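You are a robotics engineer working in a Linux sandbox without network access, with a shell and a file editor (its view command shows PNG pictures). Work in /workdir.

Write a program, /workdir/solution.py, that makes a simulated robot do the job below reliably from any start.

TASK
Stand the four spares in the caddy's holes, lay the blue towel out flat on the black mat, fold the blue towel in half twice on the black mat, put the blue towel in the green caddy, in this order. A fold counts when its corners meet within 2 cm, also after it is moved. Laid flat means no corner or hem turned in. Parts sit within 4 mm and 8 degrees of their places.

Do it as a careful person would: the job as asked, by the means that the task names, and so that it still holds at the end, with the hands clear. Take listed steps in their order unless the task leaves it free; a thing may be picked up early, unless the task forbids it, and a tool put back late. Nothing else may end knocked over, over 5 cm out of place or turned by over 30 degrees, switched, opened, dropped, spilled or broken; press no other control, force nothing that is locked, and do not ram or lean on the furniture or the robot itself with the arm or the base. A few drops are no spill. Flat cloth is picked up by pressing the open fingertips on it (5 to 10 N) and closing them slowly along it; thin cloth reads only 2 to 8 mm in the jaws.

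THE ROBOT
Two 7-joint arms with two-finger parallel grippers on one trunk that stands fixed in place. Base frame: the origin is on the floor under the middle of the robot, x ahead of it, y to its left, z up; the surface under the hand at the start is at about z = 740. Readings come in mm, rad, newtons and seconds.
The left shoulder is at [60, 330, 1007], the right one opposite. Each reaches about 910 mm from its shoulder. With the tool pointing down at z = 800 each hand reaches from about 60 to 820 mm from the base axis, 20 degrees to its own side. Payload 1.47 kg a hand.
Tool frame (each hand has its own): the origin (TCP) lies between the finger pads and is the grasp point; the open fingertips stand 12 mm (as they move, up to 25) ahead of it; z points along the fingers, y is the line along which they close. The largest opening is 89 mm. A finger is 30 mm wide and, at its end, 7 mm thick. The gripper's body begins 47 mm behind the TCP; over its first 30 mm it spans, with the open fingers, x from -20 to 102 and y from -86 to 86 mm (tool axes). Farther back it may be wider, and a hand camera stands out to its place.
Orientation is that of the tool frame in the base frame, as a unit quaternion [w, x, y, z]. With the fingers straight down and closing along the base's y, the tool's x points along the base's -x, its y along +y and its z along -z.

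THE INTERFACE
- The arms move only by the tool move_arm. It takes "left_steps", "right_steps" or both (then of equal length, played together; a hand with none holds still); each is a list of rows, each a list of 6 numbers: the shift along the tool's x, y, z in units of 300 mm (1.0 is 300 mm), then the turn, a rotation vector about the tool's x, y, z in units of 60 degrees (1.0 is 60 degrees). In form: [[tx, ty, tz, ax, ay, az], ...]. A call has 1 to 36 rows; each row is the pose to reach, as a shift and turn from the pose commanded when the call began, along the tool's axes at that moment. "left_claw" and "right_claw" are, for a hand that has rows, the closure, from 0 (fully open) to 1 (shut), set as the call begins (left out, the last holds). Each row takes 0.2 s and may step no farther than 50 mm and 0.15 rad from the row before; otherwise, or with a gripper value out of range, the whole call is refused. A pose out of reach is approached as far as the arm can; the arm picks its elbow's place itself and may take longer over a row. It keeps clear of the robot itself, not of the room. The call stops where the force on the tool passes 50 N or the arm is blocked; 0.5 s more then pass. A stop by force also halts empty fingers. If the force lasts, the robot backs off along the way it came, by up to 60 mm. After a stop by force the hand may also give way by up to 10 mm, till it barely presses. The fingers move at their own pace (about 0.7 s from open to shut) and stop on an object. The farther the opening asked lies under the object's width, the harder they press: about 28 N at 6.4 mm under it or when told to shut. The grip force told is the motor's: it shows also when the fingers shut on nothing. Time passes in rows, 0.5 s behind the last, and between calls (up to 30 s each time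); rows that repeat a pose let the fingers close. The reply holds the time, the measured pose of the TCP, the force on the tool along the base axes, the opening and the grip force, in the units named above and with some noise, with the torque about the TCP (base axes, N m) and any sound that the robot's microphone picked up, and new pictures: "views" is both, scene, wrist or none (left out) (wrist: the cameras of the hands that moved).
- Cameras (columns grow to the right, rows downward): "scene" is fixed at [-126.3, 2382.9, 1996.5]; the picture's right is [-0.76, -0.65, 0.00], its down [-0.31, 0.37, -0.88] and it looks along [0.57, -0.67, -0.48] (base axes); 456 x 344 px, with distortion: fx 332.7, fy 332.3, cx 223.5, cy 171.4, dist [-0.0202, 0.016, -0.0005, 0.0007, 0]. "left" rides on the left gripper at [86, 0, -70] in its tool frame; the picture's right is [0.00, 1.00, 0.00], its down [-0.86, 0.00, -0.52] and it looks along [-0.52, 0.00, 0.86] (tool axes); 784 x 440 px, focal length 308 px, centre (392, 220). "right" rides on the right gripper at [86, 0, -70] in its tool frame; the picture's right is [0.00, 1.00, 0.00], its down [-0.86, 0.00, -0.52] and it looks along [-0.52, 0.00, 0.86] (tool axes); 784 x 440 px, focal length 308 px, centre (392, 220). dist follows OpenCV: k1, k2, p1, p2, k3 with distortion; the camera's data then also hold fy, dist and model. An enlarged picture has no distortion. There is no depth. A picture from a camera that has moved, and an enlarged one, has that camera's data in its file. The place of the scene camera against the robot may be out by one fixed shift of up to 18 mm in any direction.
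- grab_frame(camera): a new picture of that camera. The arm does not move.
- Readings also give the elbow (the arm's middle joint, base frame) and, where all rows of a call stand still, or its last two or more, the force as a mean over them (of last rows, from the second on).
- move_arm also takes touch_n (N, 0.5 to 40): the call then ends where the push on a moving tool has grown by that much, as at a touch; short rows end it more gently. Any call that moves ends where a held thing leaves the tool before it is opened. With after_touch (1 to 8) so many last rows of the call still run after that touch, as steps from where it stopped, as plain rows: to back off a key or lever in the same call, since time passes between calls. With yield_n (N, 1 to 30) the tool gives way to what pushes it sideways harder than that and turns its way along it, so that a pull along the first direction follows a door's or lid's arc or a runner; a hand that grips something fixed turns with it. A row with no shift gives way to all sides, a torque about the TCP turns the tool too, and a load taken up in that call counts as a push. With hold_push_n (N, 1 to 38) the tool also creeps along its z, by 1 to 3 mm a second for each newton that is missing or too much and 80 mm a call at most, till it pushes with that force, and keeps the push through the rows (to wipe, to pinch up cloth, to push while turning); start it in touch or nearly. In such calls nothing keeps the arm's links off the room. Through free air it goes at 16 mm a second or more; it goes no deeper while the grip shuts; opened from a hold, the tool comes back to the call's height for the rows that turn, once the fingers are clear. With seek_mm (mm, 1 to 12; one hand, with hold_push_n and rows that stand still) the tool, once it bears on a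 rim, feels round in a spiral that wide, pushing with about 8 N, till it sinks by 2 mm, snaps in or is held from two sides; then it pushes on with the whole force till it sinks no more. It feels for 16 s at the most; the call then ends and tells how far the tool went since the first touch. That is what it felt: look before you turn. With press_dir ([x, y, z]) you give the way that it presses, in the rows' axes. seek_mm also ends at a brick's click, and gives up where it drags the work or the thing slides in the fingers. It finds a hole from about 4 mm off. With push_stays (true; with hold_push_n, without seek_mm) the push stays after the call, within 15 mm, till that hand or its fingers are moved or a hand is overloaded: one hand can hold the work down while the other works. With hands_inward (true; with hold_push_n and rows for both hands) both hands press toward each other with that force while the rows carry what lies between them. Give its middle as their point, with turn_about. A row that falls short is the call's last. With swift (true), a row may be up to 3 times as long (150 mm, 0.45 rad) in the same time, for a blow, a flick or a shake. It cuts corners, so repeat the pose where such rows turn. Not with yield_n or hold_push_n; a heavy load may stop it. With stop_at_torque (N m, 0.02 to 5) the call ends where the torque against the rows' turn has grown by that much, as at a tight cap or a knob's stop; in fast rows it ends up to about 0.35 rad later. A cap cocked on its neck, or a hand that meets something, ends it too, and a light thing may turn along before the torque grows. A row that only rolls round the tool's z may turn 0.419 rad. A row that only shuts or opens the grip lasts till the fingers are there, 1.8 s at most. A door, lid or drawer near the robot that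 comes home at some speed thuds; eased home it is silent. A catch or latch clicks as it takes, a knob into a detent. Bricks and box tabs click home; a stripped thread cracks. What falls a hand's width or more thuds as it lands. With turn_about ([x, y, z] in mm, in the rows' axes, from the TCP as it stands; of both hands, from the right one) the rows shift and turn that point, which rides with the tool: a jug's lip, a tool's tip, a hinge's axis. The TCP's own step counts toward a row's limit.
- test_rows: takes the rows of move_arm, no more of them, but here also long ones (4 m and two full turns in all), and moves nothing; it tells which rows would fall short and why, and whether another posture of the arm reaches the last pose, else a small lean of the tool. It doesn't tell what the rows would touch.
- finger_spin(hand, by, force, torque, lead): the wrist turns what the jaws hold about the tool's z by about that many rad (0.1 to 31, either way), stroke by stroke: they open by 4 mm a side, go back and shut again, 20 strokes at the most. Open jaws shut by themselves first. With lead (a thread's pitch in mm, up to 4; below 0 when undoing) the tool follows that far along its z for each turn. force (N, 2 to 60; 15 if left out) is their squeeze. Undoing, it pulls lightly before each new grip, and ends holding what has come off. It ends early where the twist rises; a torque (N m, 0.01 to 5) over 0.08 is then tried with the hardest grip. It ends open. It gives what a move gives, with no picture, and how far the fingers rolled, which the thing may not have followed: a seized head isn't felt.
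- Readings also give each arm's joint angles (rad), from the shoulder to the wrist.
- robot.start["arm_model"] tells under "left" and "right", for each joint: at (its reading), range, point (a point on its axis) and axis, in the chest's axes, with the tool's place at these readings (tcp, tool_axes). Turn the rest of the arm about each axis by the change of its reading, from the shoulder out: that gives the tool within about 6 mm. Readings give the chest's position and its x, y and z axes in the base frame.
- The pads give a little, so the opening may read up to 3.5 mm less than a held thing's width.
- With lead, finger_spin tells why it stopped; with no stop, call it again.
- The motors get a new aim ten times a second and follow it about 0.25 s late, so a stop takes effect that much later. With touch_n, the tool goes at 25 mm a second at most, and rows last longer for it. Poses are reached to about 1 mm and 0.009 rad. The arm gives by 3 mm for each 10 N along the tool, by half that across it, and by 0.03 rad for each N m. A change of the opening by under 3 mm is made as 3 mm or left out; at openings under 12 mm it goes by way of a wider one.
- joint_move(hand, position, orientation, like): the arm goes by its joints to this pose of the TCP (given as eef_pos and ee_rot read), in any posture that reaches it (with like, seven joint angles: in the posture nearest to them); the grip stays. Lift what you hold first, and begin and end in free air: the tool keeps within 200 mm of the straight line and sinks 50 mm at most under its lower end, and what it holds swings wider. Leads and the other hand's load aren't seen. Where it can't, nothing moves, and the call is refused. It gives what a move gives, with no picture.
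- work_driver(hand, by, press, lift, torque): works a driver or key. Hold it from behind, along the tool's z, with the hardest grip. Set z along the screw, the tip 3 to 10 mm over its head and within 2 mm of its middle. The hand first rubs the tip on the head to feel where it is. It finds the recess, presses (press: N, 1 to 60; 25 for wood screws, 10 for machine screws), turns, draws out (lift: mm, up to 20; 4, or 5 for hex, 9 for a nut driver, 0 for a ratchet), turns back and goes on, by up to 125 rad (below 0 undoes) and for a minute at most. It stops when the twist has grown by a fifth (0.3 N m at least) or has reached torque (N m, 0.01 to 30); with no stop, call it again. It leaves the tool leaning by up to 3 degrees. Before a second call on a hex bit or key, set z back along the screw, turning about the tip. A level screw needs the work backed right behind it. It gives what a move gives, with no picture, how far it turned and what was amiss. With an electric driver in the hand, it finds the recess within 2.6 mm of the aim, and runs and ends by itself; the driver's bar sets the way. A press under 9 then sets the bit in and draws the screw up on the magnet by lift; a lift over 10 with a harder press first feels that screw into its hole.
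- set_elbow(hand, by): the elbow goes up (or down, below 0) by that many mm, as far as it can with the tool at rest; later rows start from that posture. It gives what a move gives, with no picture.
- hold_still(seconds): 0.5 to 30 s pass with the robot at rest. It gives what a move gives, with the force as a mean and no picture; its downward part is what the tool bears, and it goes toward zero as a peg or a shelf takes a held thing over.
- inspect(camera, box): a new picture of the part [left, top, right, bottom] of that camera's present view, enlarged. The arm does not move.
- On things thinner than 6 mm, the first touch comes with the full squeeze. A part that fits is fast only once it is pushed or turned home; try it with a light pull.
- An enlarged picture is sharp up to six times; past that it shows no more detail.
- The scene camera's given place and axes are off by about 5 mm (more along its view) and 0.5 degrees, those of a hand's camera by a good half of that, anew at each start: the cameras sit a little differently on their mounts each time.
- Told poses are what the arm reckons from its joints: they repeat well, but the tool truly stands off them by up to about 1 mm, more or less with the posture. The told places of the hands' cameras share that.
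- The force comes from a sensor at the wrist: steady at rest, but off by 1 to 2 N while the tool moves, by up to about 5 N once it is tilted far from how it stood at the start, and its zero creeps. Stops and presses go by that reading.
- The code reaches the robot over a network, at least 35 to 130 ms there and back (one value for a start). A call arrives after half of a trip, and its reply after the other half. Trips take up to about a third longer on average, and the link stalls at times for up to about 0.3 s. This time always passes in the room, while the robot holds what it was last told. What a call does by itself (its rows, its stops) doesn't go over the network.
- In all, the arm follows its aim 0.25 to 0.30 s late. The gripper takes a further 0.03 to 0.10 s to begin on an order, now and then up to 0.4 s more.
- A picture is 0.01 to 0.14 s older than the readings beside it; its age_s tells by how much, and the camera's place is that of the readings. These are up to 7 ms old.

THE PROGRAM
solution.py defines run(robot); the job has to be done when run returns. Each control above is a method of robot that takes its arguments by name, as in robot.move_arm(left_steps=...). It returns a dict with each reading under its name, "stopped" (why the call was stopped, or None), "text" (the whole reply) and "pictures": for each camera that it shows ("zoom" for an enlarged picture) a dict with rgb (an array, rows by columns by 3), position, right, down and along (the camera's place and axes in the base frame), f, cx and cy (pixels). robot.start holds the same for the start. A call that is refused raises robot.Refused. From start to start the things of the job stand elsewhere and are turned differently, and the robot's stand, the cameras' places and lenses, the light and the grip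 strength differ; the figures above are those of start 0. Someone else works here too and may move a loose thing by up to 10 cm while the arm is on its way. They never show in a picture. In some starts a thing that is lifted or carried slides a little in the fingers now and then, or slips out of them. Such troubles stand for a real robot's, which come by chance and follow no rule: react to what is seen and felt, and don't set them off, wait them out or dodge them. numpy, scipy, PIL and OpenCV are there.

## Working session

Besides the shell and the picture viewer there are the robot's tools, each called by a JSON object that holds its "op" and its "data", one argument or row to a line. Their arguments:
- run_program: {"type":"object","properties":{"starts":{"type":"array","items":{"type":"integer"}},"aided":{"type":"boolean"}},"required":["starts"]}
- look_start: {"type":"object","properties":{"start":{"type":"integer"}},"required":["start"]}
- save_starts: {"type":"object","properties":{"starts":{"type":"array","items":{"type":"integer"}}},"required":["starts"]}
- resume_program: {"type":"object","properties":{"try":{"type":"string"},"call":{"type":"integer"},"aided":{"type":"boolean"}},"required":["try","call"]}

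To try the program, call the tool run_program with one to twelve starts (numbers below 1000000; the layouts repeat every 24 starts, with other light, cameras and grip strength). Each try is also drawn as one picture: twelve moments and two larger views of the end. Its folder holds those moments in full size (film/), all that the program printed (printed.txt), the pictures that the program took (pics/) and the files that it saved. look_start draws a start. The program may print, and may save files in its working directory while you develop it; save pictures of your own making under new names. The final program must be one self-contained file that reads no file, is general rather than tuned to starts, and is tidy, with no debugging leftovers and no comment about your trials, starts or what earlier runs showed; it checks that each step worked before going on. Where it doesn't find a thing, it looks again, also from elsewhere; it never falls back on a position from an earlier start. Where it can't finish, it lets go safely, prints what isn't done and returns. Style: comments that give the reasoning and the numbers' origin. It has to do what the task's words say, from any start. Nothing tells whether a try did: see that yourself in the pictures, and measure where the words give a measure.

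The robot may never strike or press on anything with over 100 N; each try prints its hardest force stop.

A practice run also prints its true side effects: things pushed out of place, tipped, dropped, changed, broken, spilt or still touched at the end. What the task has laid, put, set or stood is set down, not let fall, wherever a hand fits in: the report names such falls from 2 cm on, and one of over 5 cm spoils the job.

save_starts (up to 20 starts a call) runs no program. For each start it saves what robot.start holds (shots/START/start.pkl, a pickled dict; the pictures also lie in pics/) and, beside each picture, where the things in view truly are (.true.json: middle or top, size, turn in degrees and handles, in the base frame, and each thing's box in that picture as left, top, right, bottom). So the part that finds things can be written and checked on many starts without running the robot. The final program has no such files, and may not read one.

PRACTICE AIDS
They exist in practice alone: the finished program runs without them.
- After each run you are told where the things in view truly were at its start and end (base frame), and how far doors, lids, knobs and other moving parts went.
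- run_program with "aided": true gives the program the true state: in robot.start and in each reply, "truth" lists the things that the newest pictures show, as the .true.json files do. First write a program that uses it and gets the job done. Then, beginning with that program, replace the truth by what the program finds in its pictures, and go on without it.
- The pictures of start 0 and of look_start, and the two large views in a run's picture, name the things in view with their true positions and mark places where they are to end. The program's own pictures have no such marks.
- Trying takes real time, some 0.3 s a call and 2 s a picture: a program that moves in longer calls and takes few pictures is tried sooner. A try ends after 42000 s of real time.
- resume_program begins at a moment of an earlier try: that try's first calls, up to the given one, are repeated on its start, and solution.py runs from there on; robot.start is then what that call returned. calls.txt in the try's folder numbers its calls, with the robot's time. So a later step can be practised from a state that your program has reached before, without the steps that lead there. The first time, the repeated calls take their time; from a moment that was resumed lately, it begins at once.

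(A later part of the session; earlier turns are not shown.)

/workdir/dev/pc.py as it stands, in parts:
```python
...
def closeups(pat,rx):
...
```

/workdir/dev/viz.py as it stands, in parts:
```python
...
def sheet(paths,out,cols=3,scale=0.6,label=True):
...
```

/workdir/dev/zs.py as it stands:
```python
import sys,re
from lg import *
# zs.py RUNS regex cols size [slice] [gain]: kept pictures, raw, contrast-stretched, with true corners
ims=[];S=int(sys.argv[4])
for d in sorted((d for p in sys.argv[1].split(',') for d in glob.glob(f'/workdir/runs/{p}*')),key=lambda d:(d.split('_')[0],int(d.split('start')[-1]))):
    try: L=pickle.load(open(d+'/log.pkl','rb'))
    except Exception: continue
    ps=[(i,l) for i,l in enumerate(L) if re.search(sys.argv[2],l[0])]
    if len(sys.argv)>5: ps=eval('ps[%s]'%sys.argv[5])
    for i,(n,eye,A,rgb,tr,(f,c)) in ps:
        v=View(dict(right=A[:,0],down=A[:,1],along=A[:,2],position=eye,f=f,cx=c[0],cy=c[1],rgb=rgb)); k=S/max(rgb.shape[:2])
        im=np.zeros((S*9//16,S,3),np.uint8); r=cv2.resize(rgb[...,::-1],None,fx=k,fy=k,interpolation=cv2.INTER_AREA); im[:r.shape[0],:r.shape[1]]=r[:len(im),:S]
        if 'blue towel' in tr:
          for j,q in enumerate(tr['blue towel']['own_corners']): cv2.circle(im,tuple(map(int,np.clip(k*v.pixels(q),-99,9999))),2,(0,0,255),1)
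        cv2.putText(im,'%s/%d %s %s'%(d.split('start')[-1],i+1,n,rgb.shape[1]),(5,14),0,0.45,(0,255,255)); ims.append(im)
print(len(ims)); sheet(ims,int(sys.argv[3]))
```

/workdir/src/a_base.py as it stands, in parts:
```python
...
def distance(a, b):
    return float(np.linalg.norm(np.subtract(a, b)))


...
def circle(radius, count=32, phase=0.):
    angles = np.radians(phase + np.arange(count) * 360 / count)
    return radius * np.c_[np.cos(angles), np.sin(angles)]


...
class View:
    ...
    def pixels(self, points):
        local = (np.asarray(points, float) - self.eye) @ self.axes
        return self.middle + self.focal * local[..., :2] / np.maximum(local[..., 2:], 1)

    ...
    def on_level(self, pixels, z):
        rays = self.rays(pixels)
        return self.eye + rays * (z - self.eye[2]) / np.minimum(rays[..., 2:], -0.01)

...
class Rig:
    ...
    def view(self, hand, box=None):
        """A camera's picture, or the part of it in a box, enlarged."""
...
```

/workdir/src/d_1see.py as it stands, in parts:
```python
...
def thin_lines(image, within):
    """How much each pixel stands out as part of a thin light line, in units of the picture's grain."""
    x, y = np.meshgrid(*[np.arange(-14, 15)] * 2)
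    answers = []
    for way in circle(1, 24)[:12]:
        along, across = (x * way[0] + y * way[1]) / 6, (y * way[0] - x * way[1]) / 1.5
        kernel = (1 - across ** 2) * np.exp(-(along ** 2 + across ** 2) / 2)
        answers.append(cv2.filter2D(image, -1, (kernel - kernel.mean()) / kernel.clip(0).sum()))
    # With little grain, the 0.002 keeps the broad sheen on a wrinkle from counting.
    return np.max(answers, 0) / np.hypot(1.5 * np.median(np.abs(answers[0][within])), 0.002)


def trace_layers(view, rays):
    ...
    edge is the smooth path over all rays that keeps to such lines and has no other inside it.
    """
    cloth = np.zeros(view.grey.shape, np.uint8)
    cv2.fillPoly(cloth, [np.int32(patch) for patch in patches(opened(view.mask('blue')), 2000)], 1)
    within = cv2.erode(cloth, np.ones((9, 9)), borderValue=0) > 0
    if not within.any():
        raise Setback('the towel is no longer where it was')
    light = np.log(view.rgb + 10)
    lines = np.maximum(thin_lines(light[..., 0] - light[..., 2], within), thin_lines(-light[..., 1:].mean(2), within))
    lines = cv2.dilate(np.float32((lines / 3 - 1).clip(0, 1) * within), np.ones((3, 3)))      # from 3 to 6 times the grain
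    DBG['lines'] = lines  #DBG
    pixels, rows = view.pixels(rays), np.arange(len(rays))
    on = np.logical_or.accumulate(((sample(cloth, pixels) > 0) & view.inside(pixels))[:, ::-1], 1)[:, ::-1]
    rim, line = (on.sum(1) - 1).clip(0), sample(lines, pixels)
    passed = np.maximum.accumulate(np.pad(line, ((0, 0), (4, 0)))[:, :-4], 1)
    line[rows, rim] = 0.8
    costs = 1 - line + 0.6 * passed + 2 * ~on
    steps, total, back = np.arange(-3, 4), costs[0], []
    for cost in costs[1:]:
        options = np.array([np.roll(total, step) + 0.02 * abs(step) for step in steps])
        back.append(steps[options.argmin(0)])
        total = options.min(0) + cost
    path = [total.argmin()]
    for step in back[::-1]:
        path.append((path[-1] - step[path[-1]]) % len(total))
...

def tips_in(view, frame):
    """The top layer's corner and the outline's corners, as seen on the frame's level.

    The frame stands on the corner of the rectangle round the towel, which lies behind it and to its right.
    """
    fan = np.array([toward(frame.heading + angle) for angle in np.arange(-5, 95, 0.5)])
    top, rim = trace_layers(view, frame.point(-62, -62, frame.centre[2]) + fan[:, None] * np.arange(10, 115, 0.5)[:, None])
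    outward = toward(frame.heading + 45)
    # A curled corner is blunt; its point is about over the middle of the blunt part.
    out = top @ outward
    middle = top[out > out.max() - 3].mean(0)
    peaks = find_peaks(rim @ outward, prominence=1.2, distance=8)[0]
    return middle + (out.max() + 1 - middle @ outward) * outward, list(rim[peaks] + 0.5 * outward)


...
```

View /tmp/a.png

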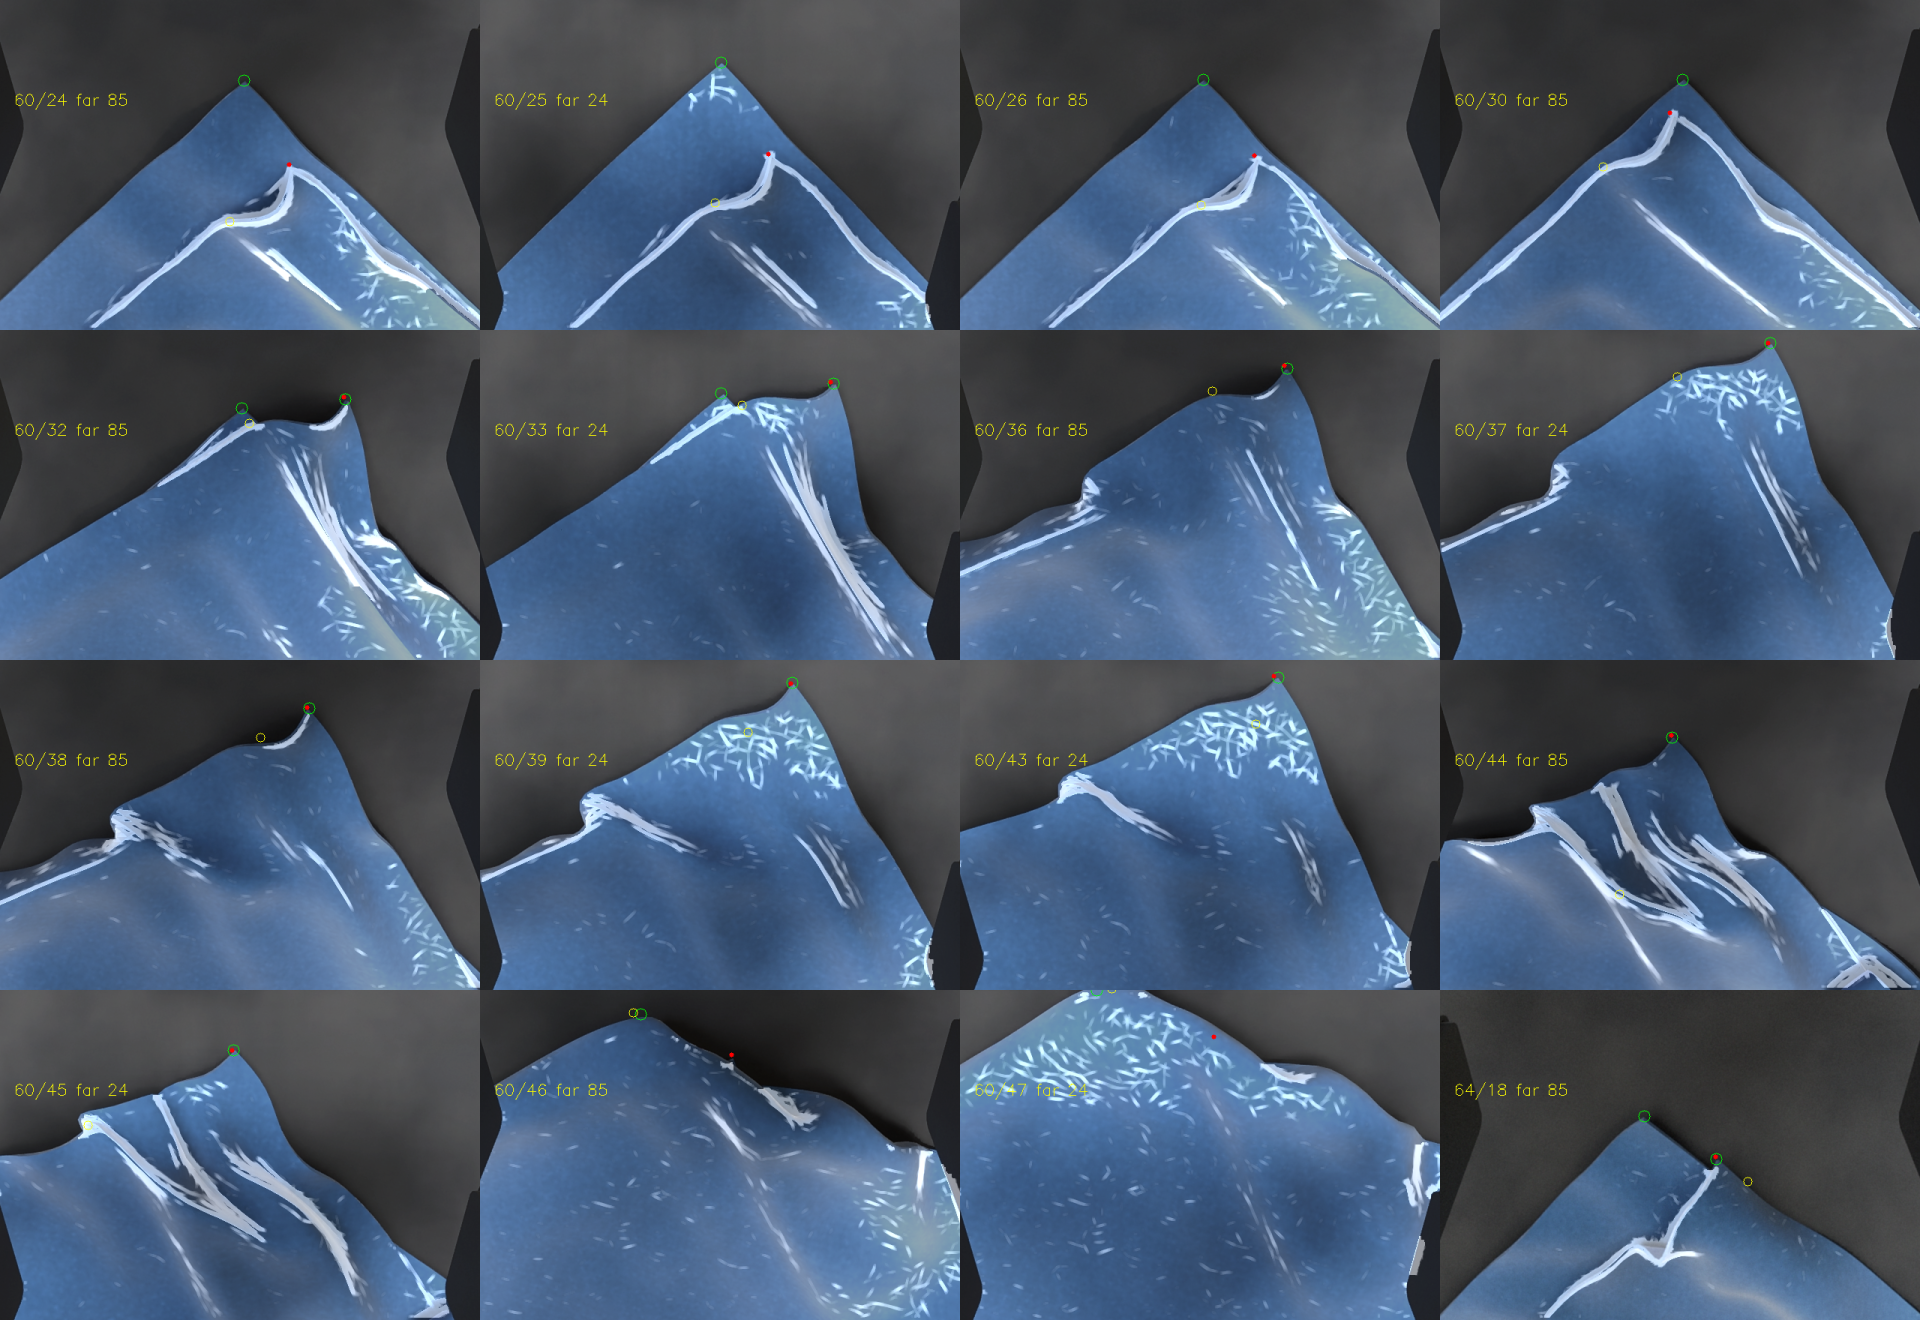

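```bash
cd /workdir/dev && cat pc.py lg.py p2.py; python3 zs.py 100_start60 'far' 3 640 '[0:9]' 2>&1 | tail -1; python3 zs.py 100_start60 'far' 3 640 '0:9'
```

```text
import sys,re
from lg import *
def closeups(pat,rx):
    for d in sorted((d for p in pat.split(',') for d in glob.glob(f'/workdir/runs/{p}*')),key=lambda d:(d.split('_')[0],int(d.split('start')[-1]))):
        try: L=pickle.load(open(d+'/log.pkl','rb'))
        except Exception: continue
        order=None
        sts=[np.array(eval(m.group(1))) for m in re.finditer(r' ST flat N .* (\[\[.*\]\])',open(d+'/notes.txt').read())]
        for i,(n,eye,A,rgb,tr,(f,c)) in enumerate(L):
            C=np.array(tr['blue towel']['own_corners']) if 'blue towel' in tr else None
            if n=='towel' and C is not None: order=sorted(range(4), key=lambda k: (C[k, 0] > C[:, 0].mean(), -C[k, 1]))
            if re.search(rx,n) and 'frame' in tr:
                yield d.split('start')[-1]+'/%d %s'%(i+1,n),View(dict(right=A[:,0],down=A[:,1],along=A[:,2],position=eye,f=f,cx=c[0],cy=c[1],rgb=rgb)),Box(*tr['frame']),(C[order] if C is not None and order else None)
import pickle,glob,numpy as np,cv2
for f in ('a_base','b_find','c_spares','d_1see','d_2handle','d_3spread','dbg'): exec(open('/workdir/src/%s.py'%f).read())
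note=keep=towel=scene=lambda *a,**k:None
mat=Box(np.array([690,-85,MAT]),0,370,390)
def views(pat,name='towel'):
    for d in sorted(d for p in pat.split(',') for d in glob.glob(f'/workdir/runs/{p}*')):
        try: L=pickle.load(open(d+'/log.pkl','rb'))
        except Exception: continue
        for i,l in enumerate(L):
            n,eye,A,rgb,tr=l[:5]
            if n==name:
                f,c=l[5] if len(l)>5 else (308,(392,220))
                yield d[-11:].split('/')[-1].replace('_start','.')+'/%d'%(i+1),View(dict(right=A[:,0],down=A[:,1],along=A[:,2],position=eye,f=f,cx=c[0],cy=c[1],rgb=rgb)),tr
AREA=mat._replace(centre=mat.point(0, 90), length=mat.length + 160, width=mat.width + 270)
def sheet(ims,cols):
    ims=list(ims)
    while len(ims)%cols: ims.append(ims[0]*0)
    cv2.imwrite('/tmp/a.png',np.vstack([np.hstack(ims[i:i+cols]) for i in range(0,len(ims),cols)]))
from pc import *
ims=[]
for n,v,fr,C in list(closeups(sys.argv[1],sys.argv[2]))[int(sys.argv[3]):int(sys.argv[4])]:
    L=np.log(v.rgb+10)
    row=[np.ascontiguousarray(v.rgb[...,::-1].clip(0,255).astype(np.uint8))]
    for im,g in ((L[...,0]-L[...,2],2500),):
        r=cv2.GaussianBlur(im,(0,0),1.2)-cv2.GaussianBlur(im,(0,0),3)
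        row.append(cv2.cvtColor((100+g*r).clip(0,255).astype(np.uint8),cv2.COLOR_GRAY2BGR))
    for k,q in enumerate(C):
        p=tuple(map(int,np.clip(v.pixels(q),-99,9999))); cv2.circle(row[0],p,3,(0,0,255),1); cv2.putText(row[0],('T2','B2','T1','B1')[k]+' %d'%(q[2]-MAT),(p[0]+4,p[1]-3),0,0.5,(0,255,255))
    cv2.putText(row[0],n,(90,140),0,0.7,(0,255,255))
    ims+=[cv2.resize(r[90:,72:712],None,fx=.75,fy=.75,interpolation=cv2.INTER_AREA) for r in row]
sheet(ims,4)
SyntaxError: invalid syntax
9
```

View /tmp/a.png

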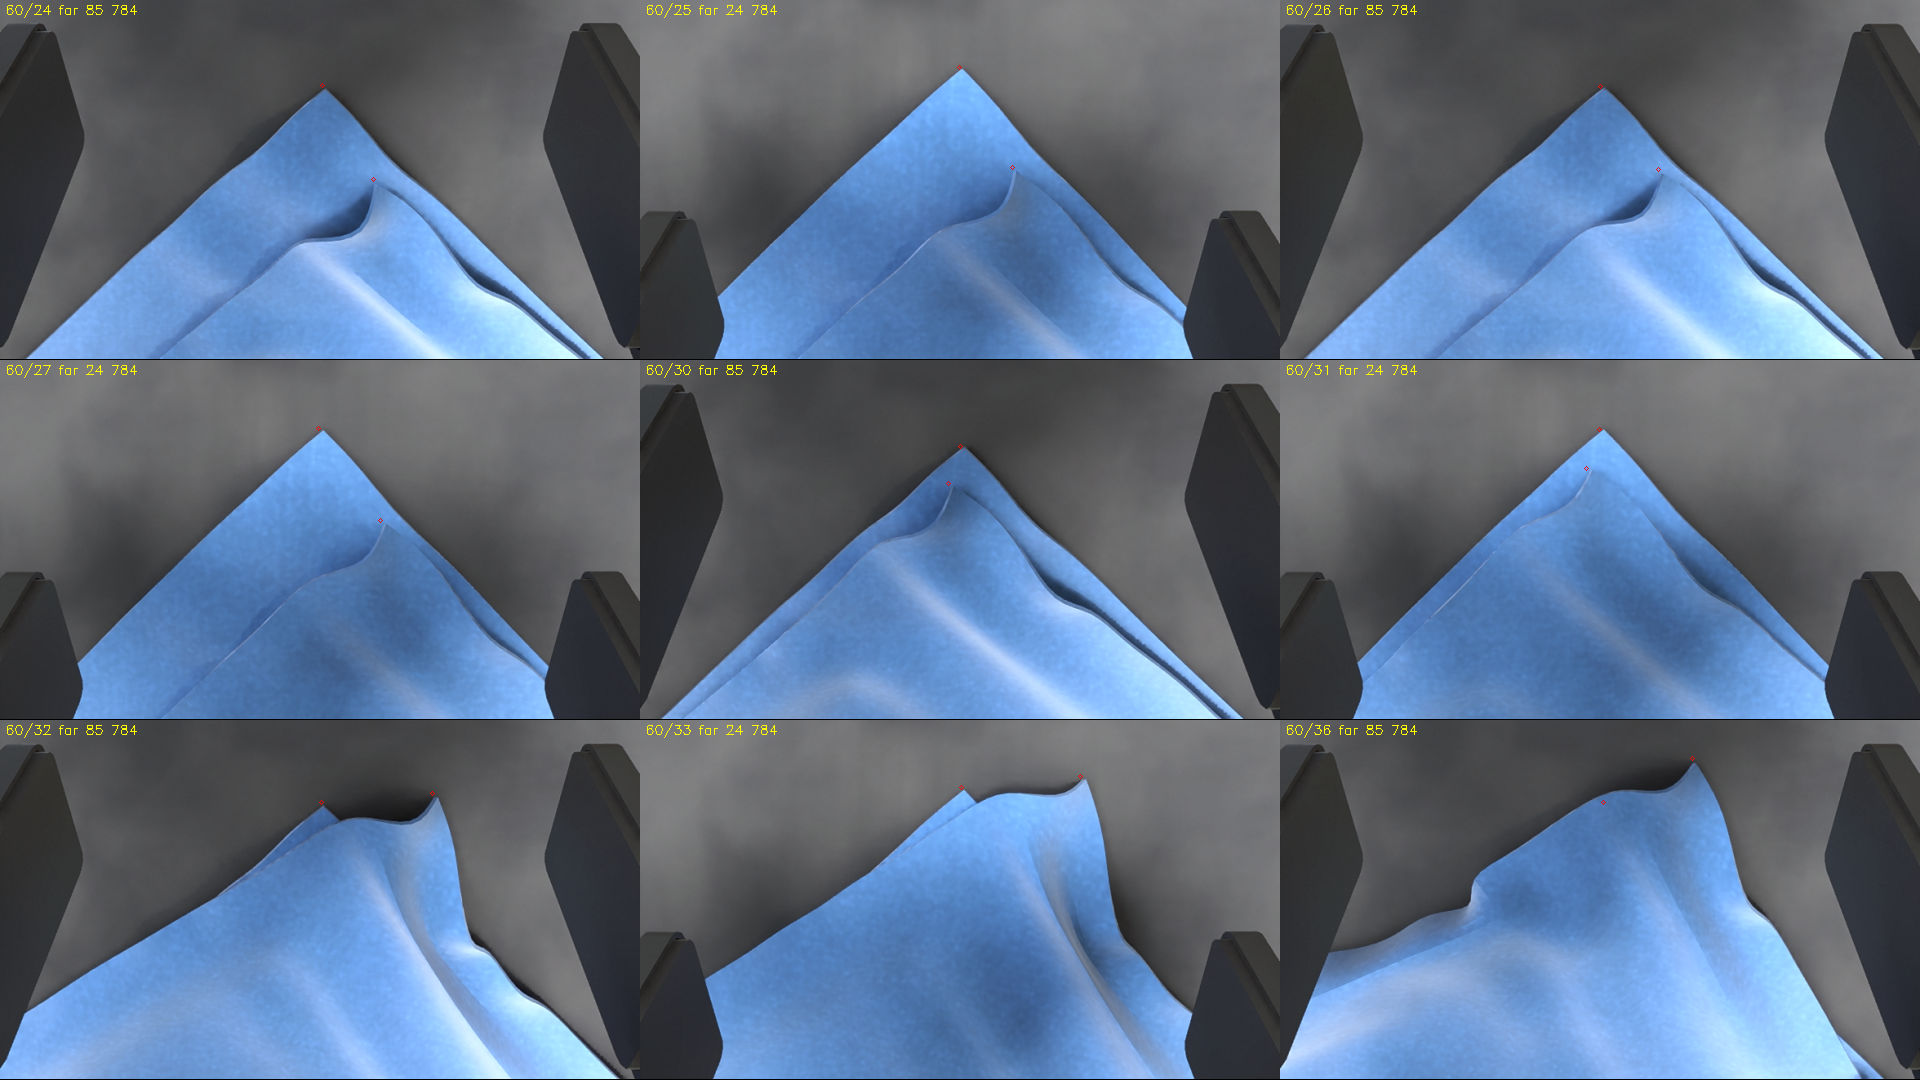

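```bash
cd /workdir/dev && nproc && ls ../runs | sed 's/_.*//' | uniq -c | tail -22 | tr '\n' ' '; cat > p4.py <<'E'
from pc import *
from multiprocessing import Pool
exec(open(sys.argv[3]).read()) if len(sys.argv)>3 and sys.argv[3]!='-' else None
D=list(closeups(sys.argv[1],sys.argv[2]))
def one(i):
    n,v,fr,C=D[i]; cv2.setNumThreads(1)
    k=2 if 'far' in n else 1
    c,rim=tips_in(v,fr); T=v.on_level(v.pixels(C),fr.centre[2]); t=T[k]
    o=np.ascontiguousarray((v.rgb[...,::-1]*0.7+DBG['lines'][...,None]*120).clip(0,255).astype(np.uint8))
    for p in v.pixels(rim) if rim else []: cv2.circle(o,tuple(map(int,p)),8,(0,255,0),1)
    cv2.circle(o,tuple(map(int,v.pixels(c))),6,(0,255,255),1); cv2.circle(o,tuple(map(int,np.clip(v.pixels(t),-99,9999))),3,(0,0,255),-1)
    cv2.putText(o,n,(90,140),0,0.7,(0,255,255))
    return n,distance(c,t),cv2.resize(o[:,72:712],None,fx=.75,fy=.75,interpolation=cv2.INTER_AREA)
R=Pool().map(one,[i for i,d in enumerate(D) if d[3] is not None and np.linalg.norm(d[3][2 if 'far' in d[0] else 1]-d[2].centre)<70])
print(len(R),[sum(e>t for _,e,_ in R) for t in (3,5,10)],[(n,int(e)) for n,e,_ in R if e>5])
ims=[o for n,e,o in R if e>5]
if ims: sheet(ims[:20],4)
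E
time python3 p4.py 09,100 'far|pile|caddy'
```

```text
2
      1 086       1 087       8 088       8 089      12 090       1 091       1 092      12 093       1 094       1 095       1 096       1 097      12 098       1 099      12 100       1 101       1 102       1 103       1 104       1 105       1 106       1 107 
Still running in the background as job /tmp/bash_jobs.1000/3507f1b50d79 (pid 8735).
```

```bash
kill -- -$(cat /tmp/bash_jobs.1000/3507f1b50d79/pid); cd /workdir/dev; sed -i 's/^R=Pool().map(one,\(.*\))$/R=list(map(one,\1))/' p4.py; time timeout 300 python3 p4.py 098,100 'far|pile|caddy'
```

```text
197 [40, 28, 18] [('51/44 caddy1', 5), ('52/34 caddy0', 34), ('53/26 caddy0', 28), ('53/27 caddy1', 5), ('59/27 pile0', 8), ('59/28 pile1', 9), ('59/31 caddy0', 8), ('59/32 caddy1', 7), ('60/24 far 85', 28), ('60/25 far 24', 23), ('60/26 far 85', 24), ('60/27 far 24', 6), ('60/30 far 85', 28), ('60/31 far 24', 6), ('60/32 far 85', 29), ('60/33 far 24', 28), ('60/36 far 85', 24), ('60/37 far 24', 28), ('60/38 far 85', 17), ('60/39 far 24', 16), ('60/43 far 24', 15), ('60/44 far 85', 60), ('60/45 far 24', 48), ('60/46 far 85', 33), ('60/47 far 24', 32), ('64/18 far 85', 14), ('67/41 caddy 85', 6), ('71/12 far 85', 5)]
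real	1m40.460s
user	1m36.165s
sys	0m3.846s
```

```bash
cd /workdir/dev; cat > t1.py <<'E'
def thin_lines(image, within):
    x, y = np.meshgrid(*[np.arange(-14, 15)] * 2)
    answers = []
    for way in circle(1, 24)[:12]:
        along, across = (x * way[0] + y * way[1]) / 6, (y * way[0] - x * way[1]) / 2.3
        kernel = (3 - 6 * across ** 2 + across ** 4) * np.exp(-(along ** 2 + across ** 2) / 2)
        answers.append(cv2.filter2D(image, -1, (kernel - kernel.mean()) / kernel.clip(0).sum()))
    grain = cv2.medianBlur(np.uint8((np.abs(answers[0]) * 1e4).clip(0, 255)), 51) / 1e4
    return np.max(answers, 0) / np.hypot(1.5 * np.minimum(grain, 2 * np.median(np.abs(answers[0][within]))), 0.0012)
E
time timeout 300 python3 p4.py 098,100 'far|pile|caddy' t1.py
```

```text
197 [40, 28, 18] [('51/44 caddy1', 5), ('52/34 caddy0', 34), ('53/26 caddy0', 28), ('53/27 caddy1', 5), ('59/27 pile0', 8), ('59/28 pile1', 9), ('59/31 caddy0', 8), ('59/32 caddy1', 7), ('60/24 far 85', 28), ('60/25 far 24', 23), ('60/26 far 85', 24), ('60/27 far 24', 6), ('60/30 far 85', 28), ('60/31 far 24', 6), ('60/32 far 85', 29), ('60/33 far 24', 28), ('60/36 far 85', 24), ('60/37 far 24', 28), ('60/38 far 85', 17), ('60/39 far 24', 16), ('60/43 far 24', 15), ('60/44 far 85', 60), ('60/45 far 24', 48), ('60/46 far 85', 33), ('60/47 far 24', 32), ('64/18 far 85', 14), ('67/41 caddy 85', 6), ('71/12 far 85', 5)]
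real	1m26.089s
user	1m21.460s
sys	0m4.589s
```

View /tmp/a.png

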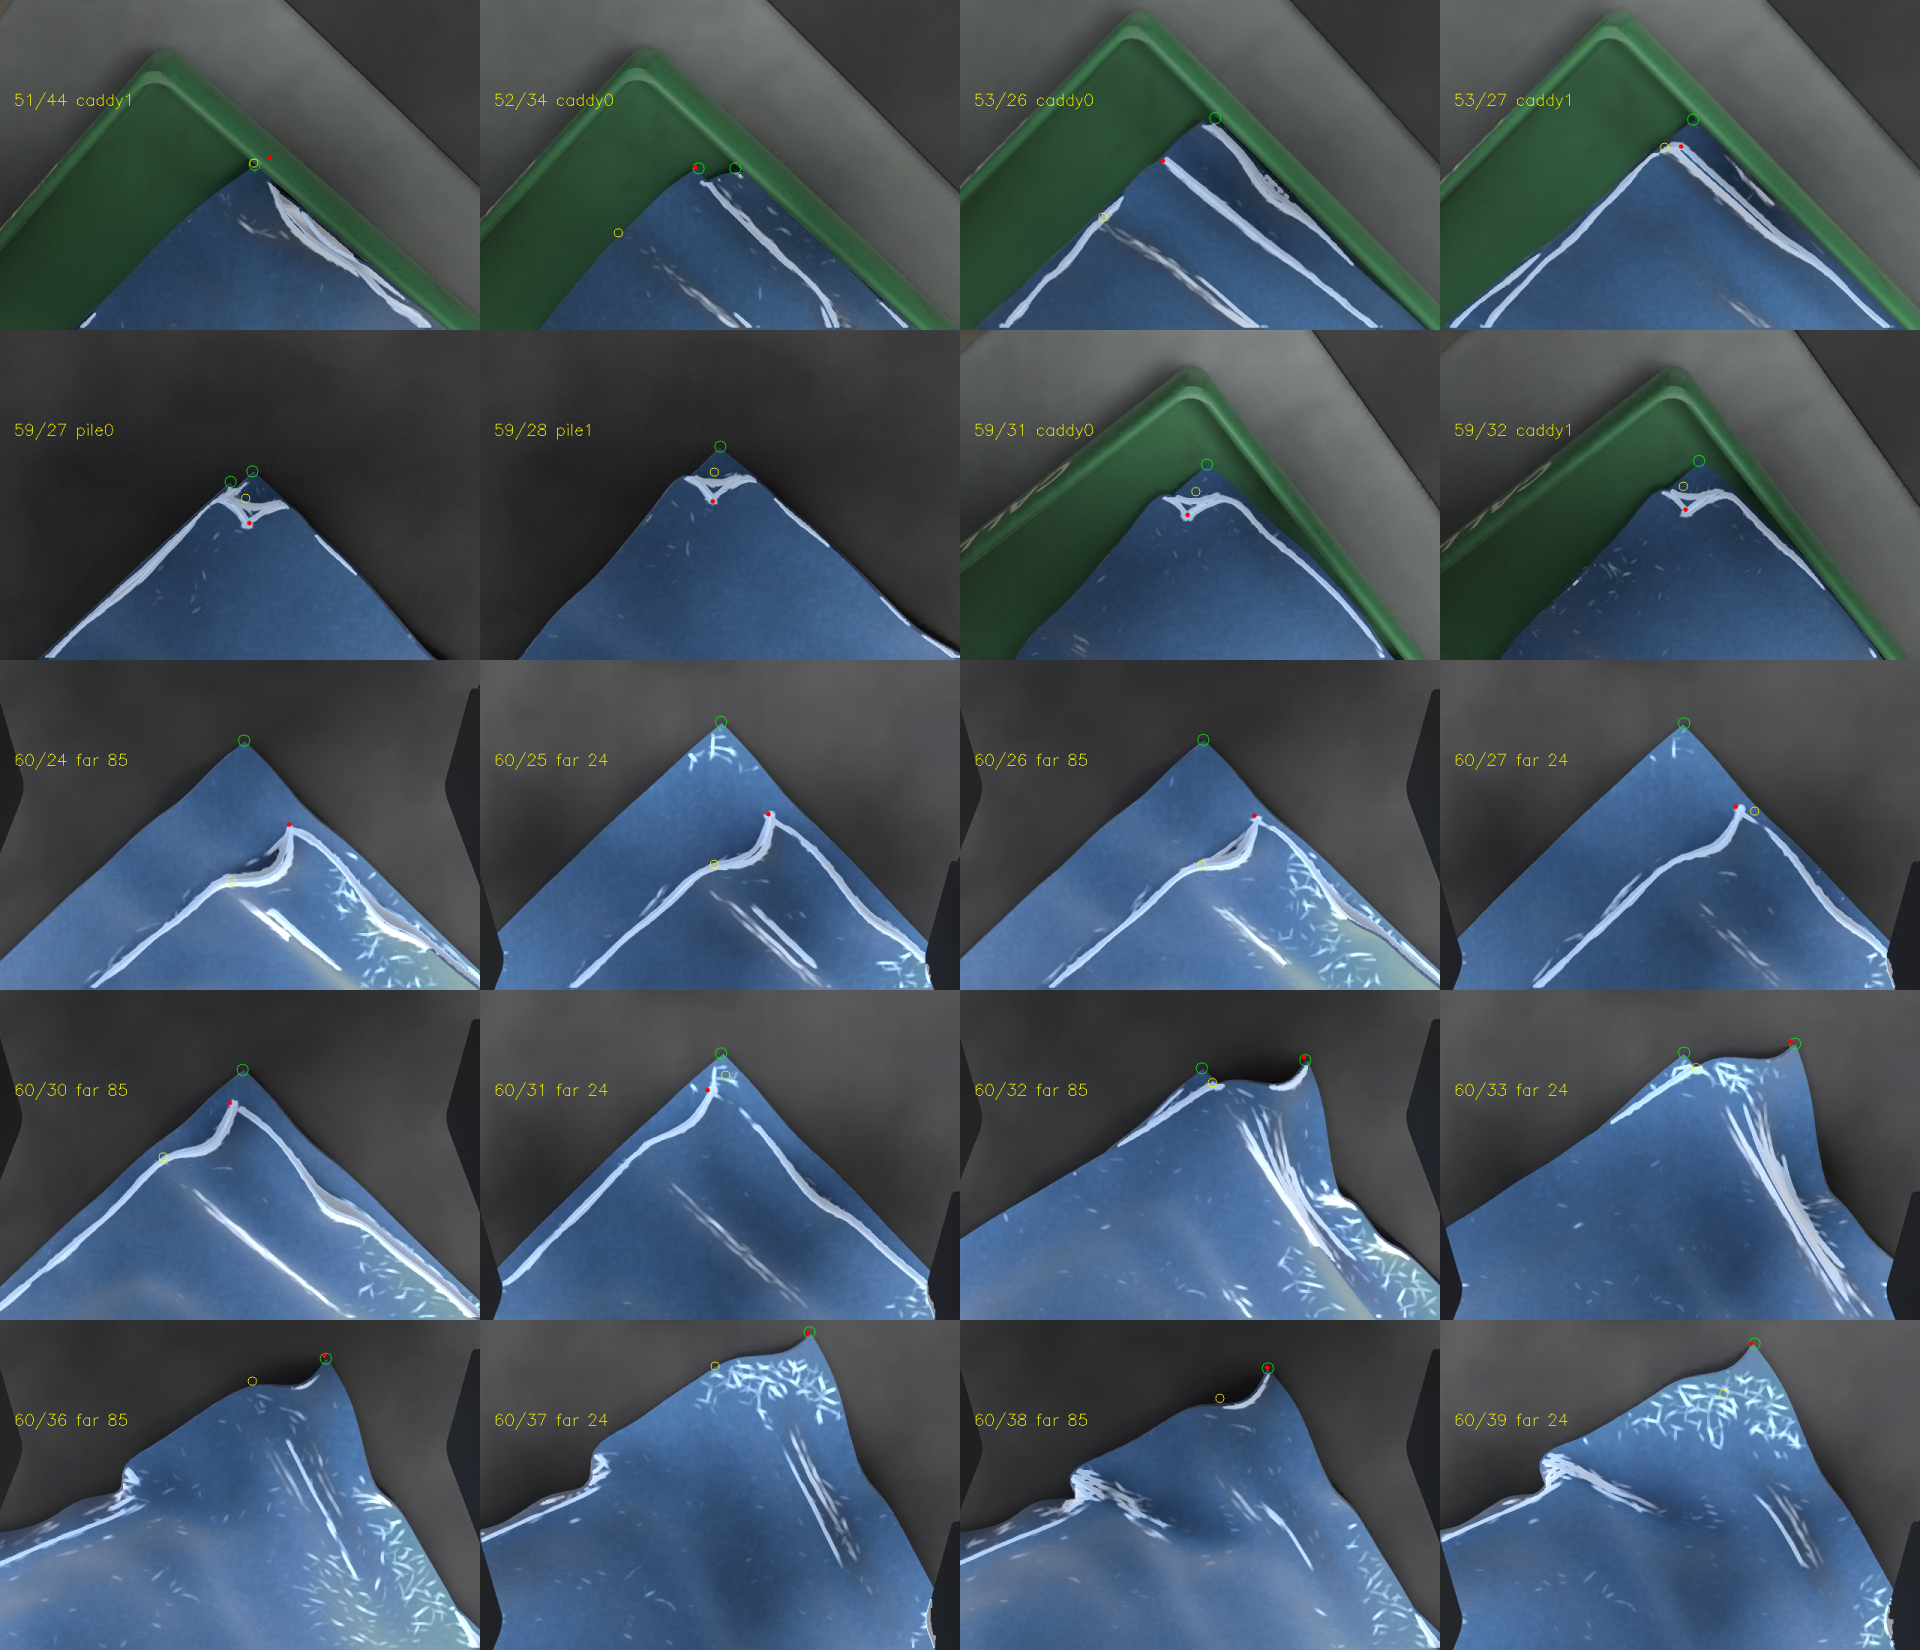

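```bash
cd /workdir/dev; sed -i 's/^exec(open(sys.argv\[3\]).read())/import lg\nexec(open(sys.argv[3]).read(),lg.__dict__); tips_in=lg.tips_in #/' p4.py; time timeout 300 python3 p4.py 098,100 'far|pile|caddy' t1.py
```

```text
197 [47, 23, 11] [('51/44 caddy1', 6), ('53/26 caddy0', 8), ('59/27 pile0', 9), ('59/28 pile1', 8), ('59/31 caddy0', 7), ('59/32 caddy1', 6), ('60/24 far 85', 24), ('60/25 far 24', 17), ('60/26 far 85', 8), ('60/27 far 24', 7), ('60/31 far 24', 5), ('60/32 far 85', 27), ('60/33 far 24', 26), ('60/36 far 85', 24), ('60/37 far 24', 23), ('60/38 far 85', 19), ('60/44 far 85', 56), ('60/45 far 24', 52), ('60/46 far 85', 32), ('60/47 far 24', 32), ('64/18 far 85', 9), ('64/23 far 24', 9), ('71/12 far 85', 5)]
real	1m43.295s
user	1m38.698s
sys	0m4.623s
```

View /tmp/a.png

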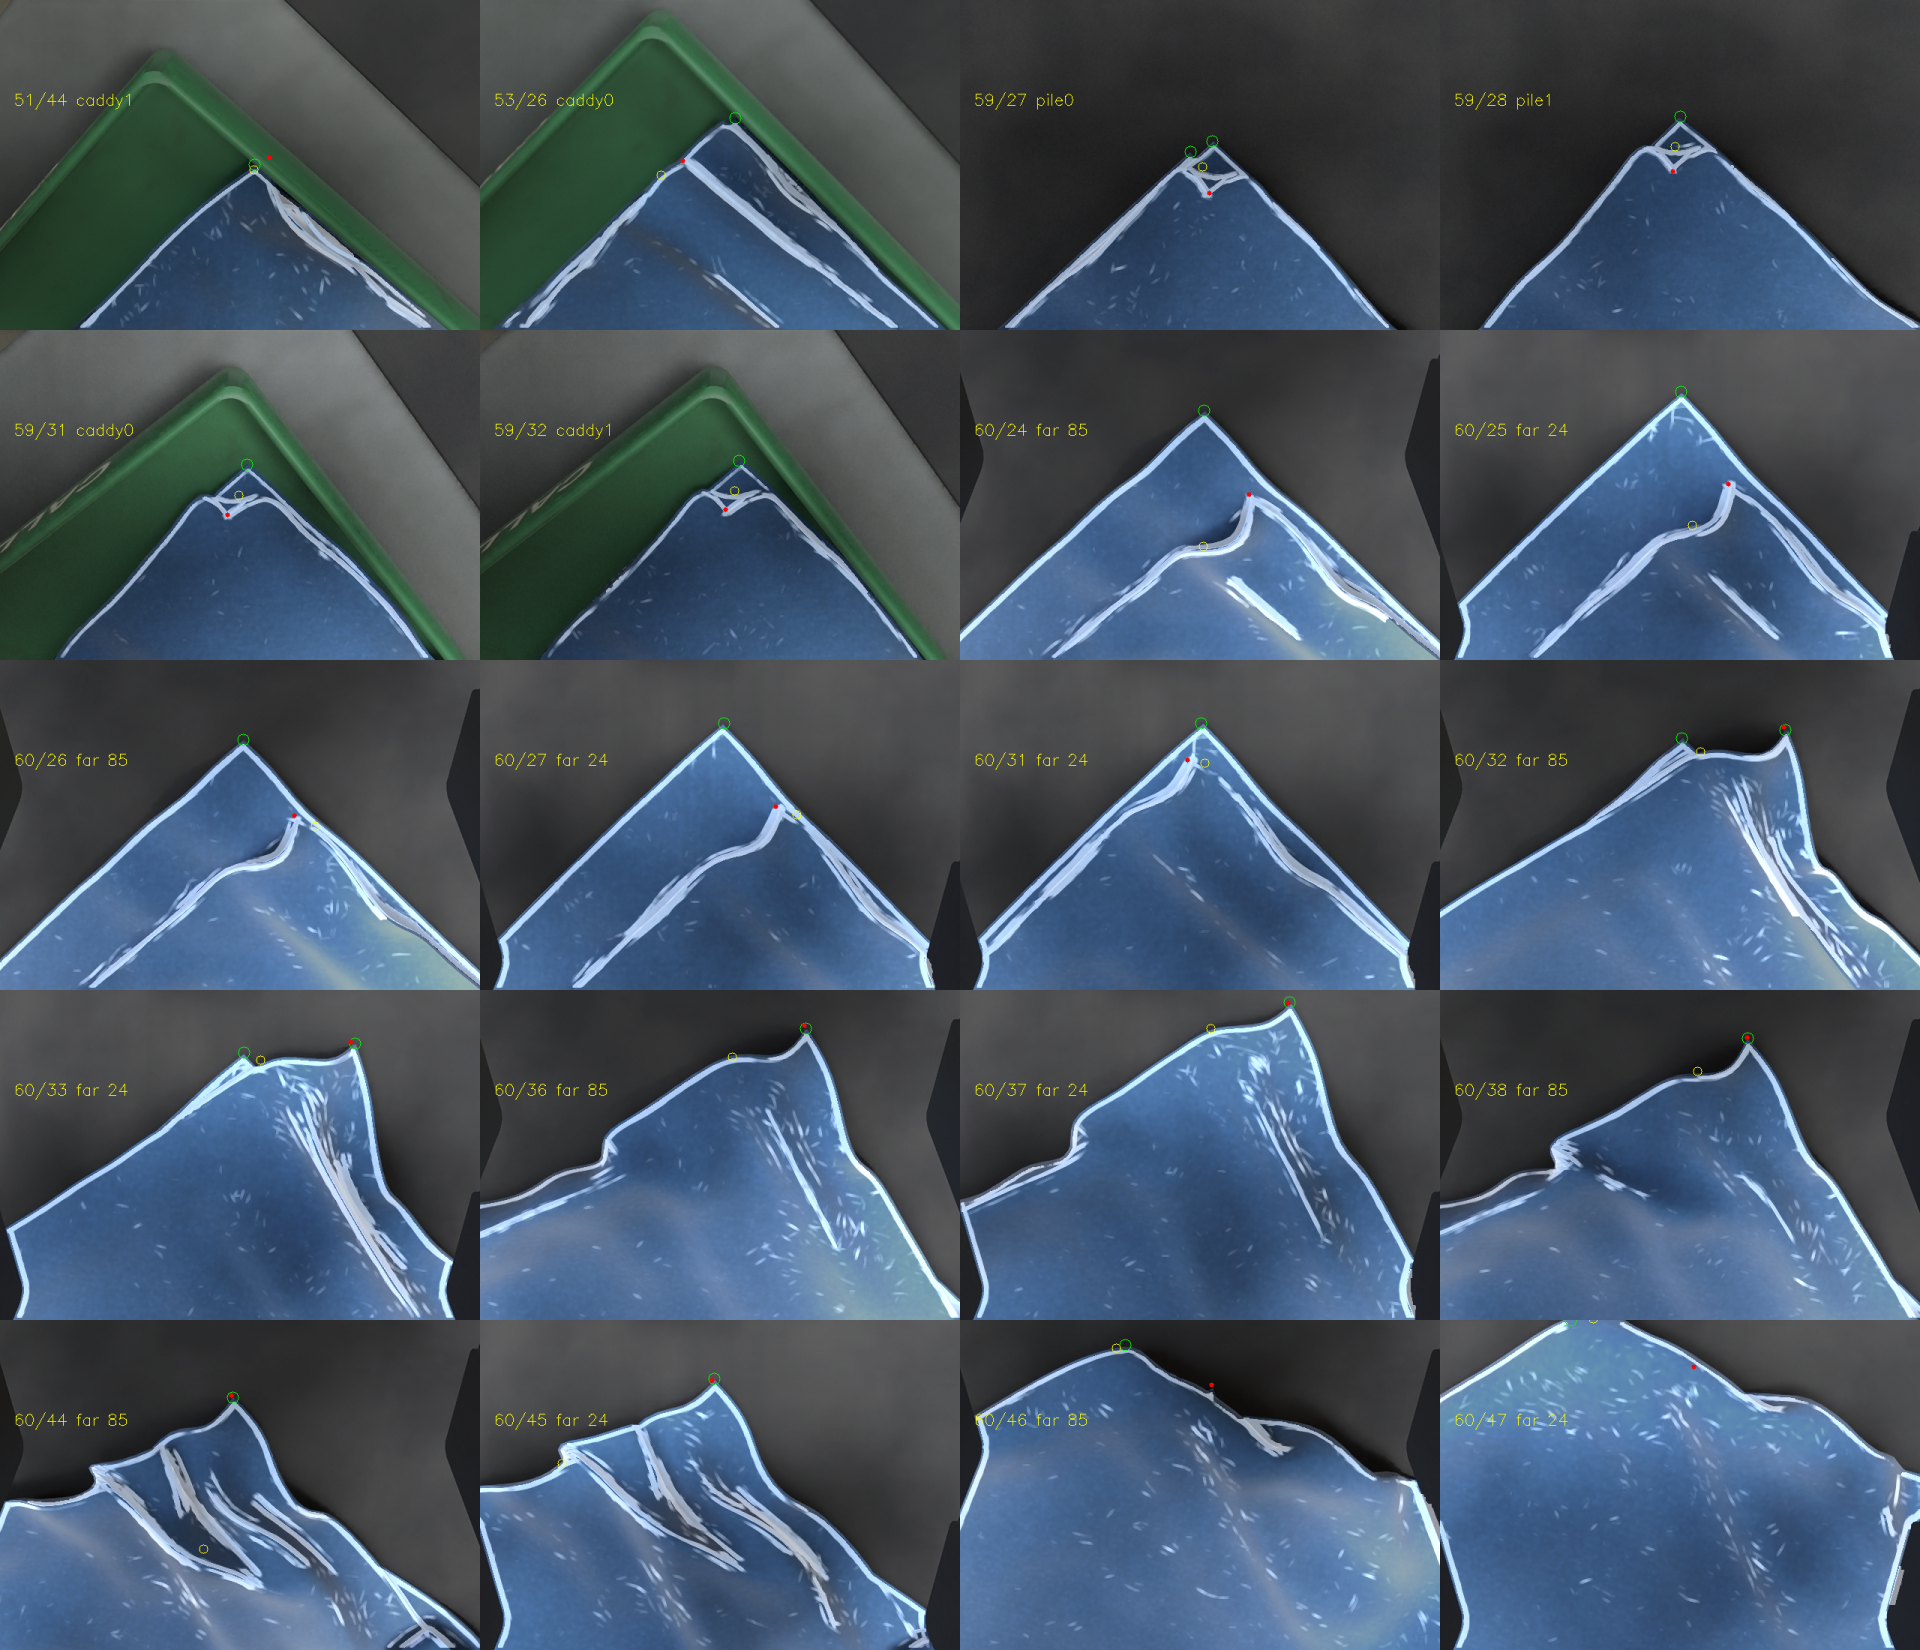

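```bash
cd /workdir/dev; python3 - <<'E'
s=open('../src/d_1see.py').read()
a=s[s.index('def thin_lines'):s.index('def tips_in')]
a=a.replace('''    # With little grain, the 0.002 keeps the broad sheen on a wrinkle from counting.
    return np.max(answers, 0) / np.hypot(1.5 * np.median(np.abs(answers[0][within])), 0.002)
''','''    broad = (cv2.GaussianBlur(image, (0, 0), 3.5) - cv2.GaussianBlur(image, (0, 0), 9)).clip(0)      # as the sheen on a wrinkle is
    return (np.max(answers, 0) - KB * broad) / np.hypot(1.5 * np.median(np.abs(answers[0][within])), 0.002)
''').replace('''    lines = np.maximum(thin_lines(light[..., 0] - light[..., 2], within), ''','''    glare = cv2.dilate(np.uint8(view.rgb[..., 2] >= max(0.985 * view.rgb[..., 2].max(), 215)), np.ones((7, 7)))
    lines = np.maximum(thin_lines(light[..., 0] - light[..., 2], within) / (1 + glare), ''').replace('line[rows, rim] = 0.8','line[rows, rim] = KR').replace('0.6 * passed','KP * passed')
open('t1.py','w').write(a+'KB=0.6;KR=0.7;KP=0.35\n')
E
time timeout 300 python3 p4.py 098,100 'far|pile|caddy' t1.py
```

```text
197 [41, 20, 11] [('51/44 caddy1', 5), ('53/26 caddy0', 6), ('59/27 pile0', 8), ('59/28 pile1', 9), ('59/31 caddy0', 8), ('59/32 caddy1', 7), ('60/24 far 85', 22), ('60/25 far 24', 14), ('60/26 far 85', 5), ('60/27 far 24', 5), ('60/32 far 85', 26), ('60/33 far 24', 20), ('60/36 far 85', 24), ('60/37 far 24', 20), ('60/38 far 85', 17), ('60/44 far 85', 57), ('60/45 far 24', 49), ('60/46 far 85', 33), ('60/47 far 24', 32), ('67/41 caddy 85', 5)]
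real	1m23.031s
user	1m19.163s
sys	0m3.996s
```

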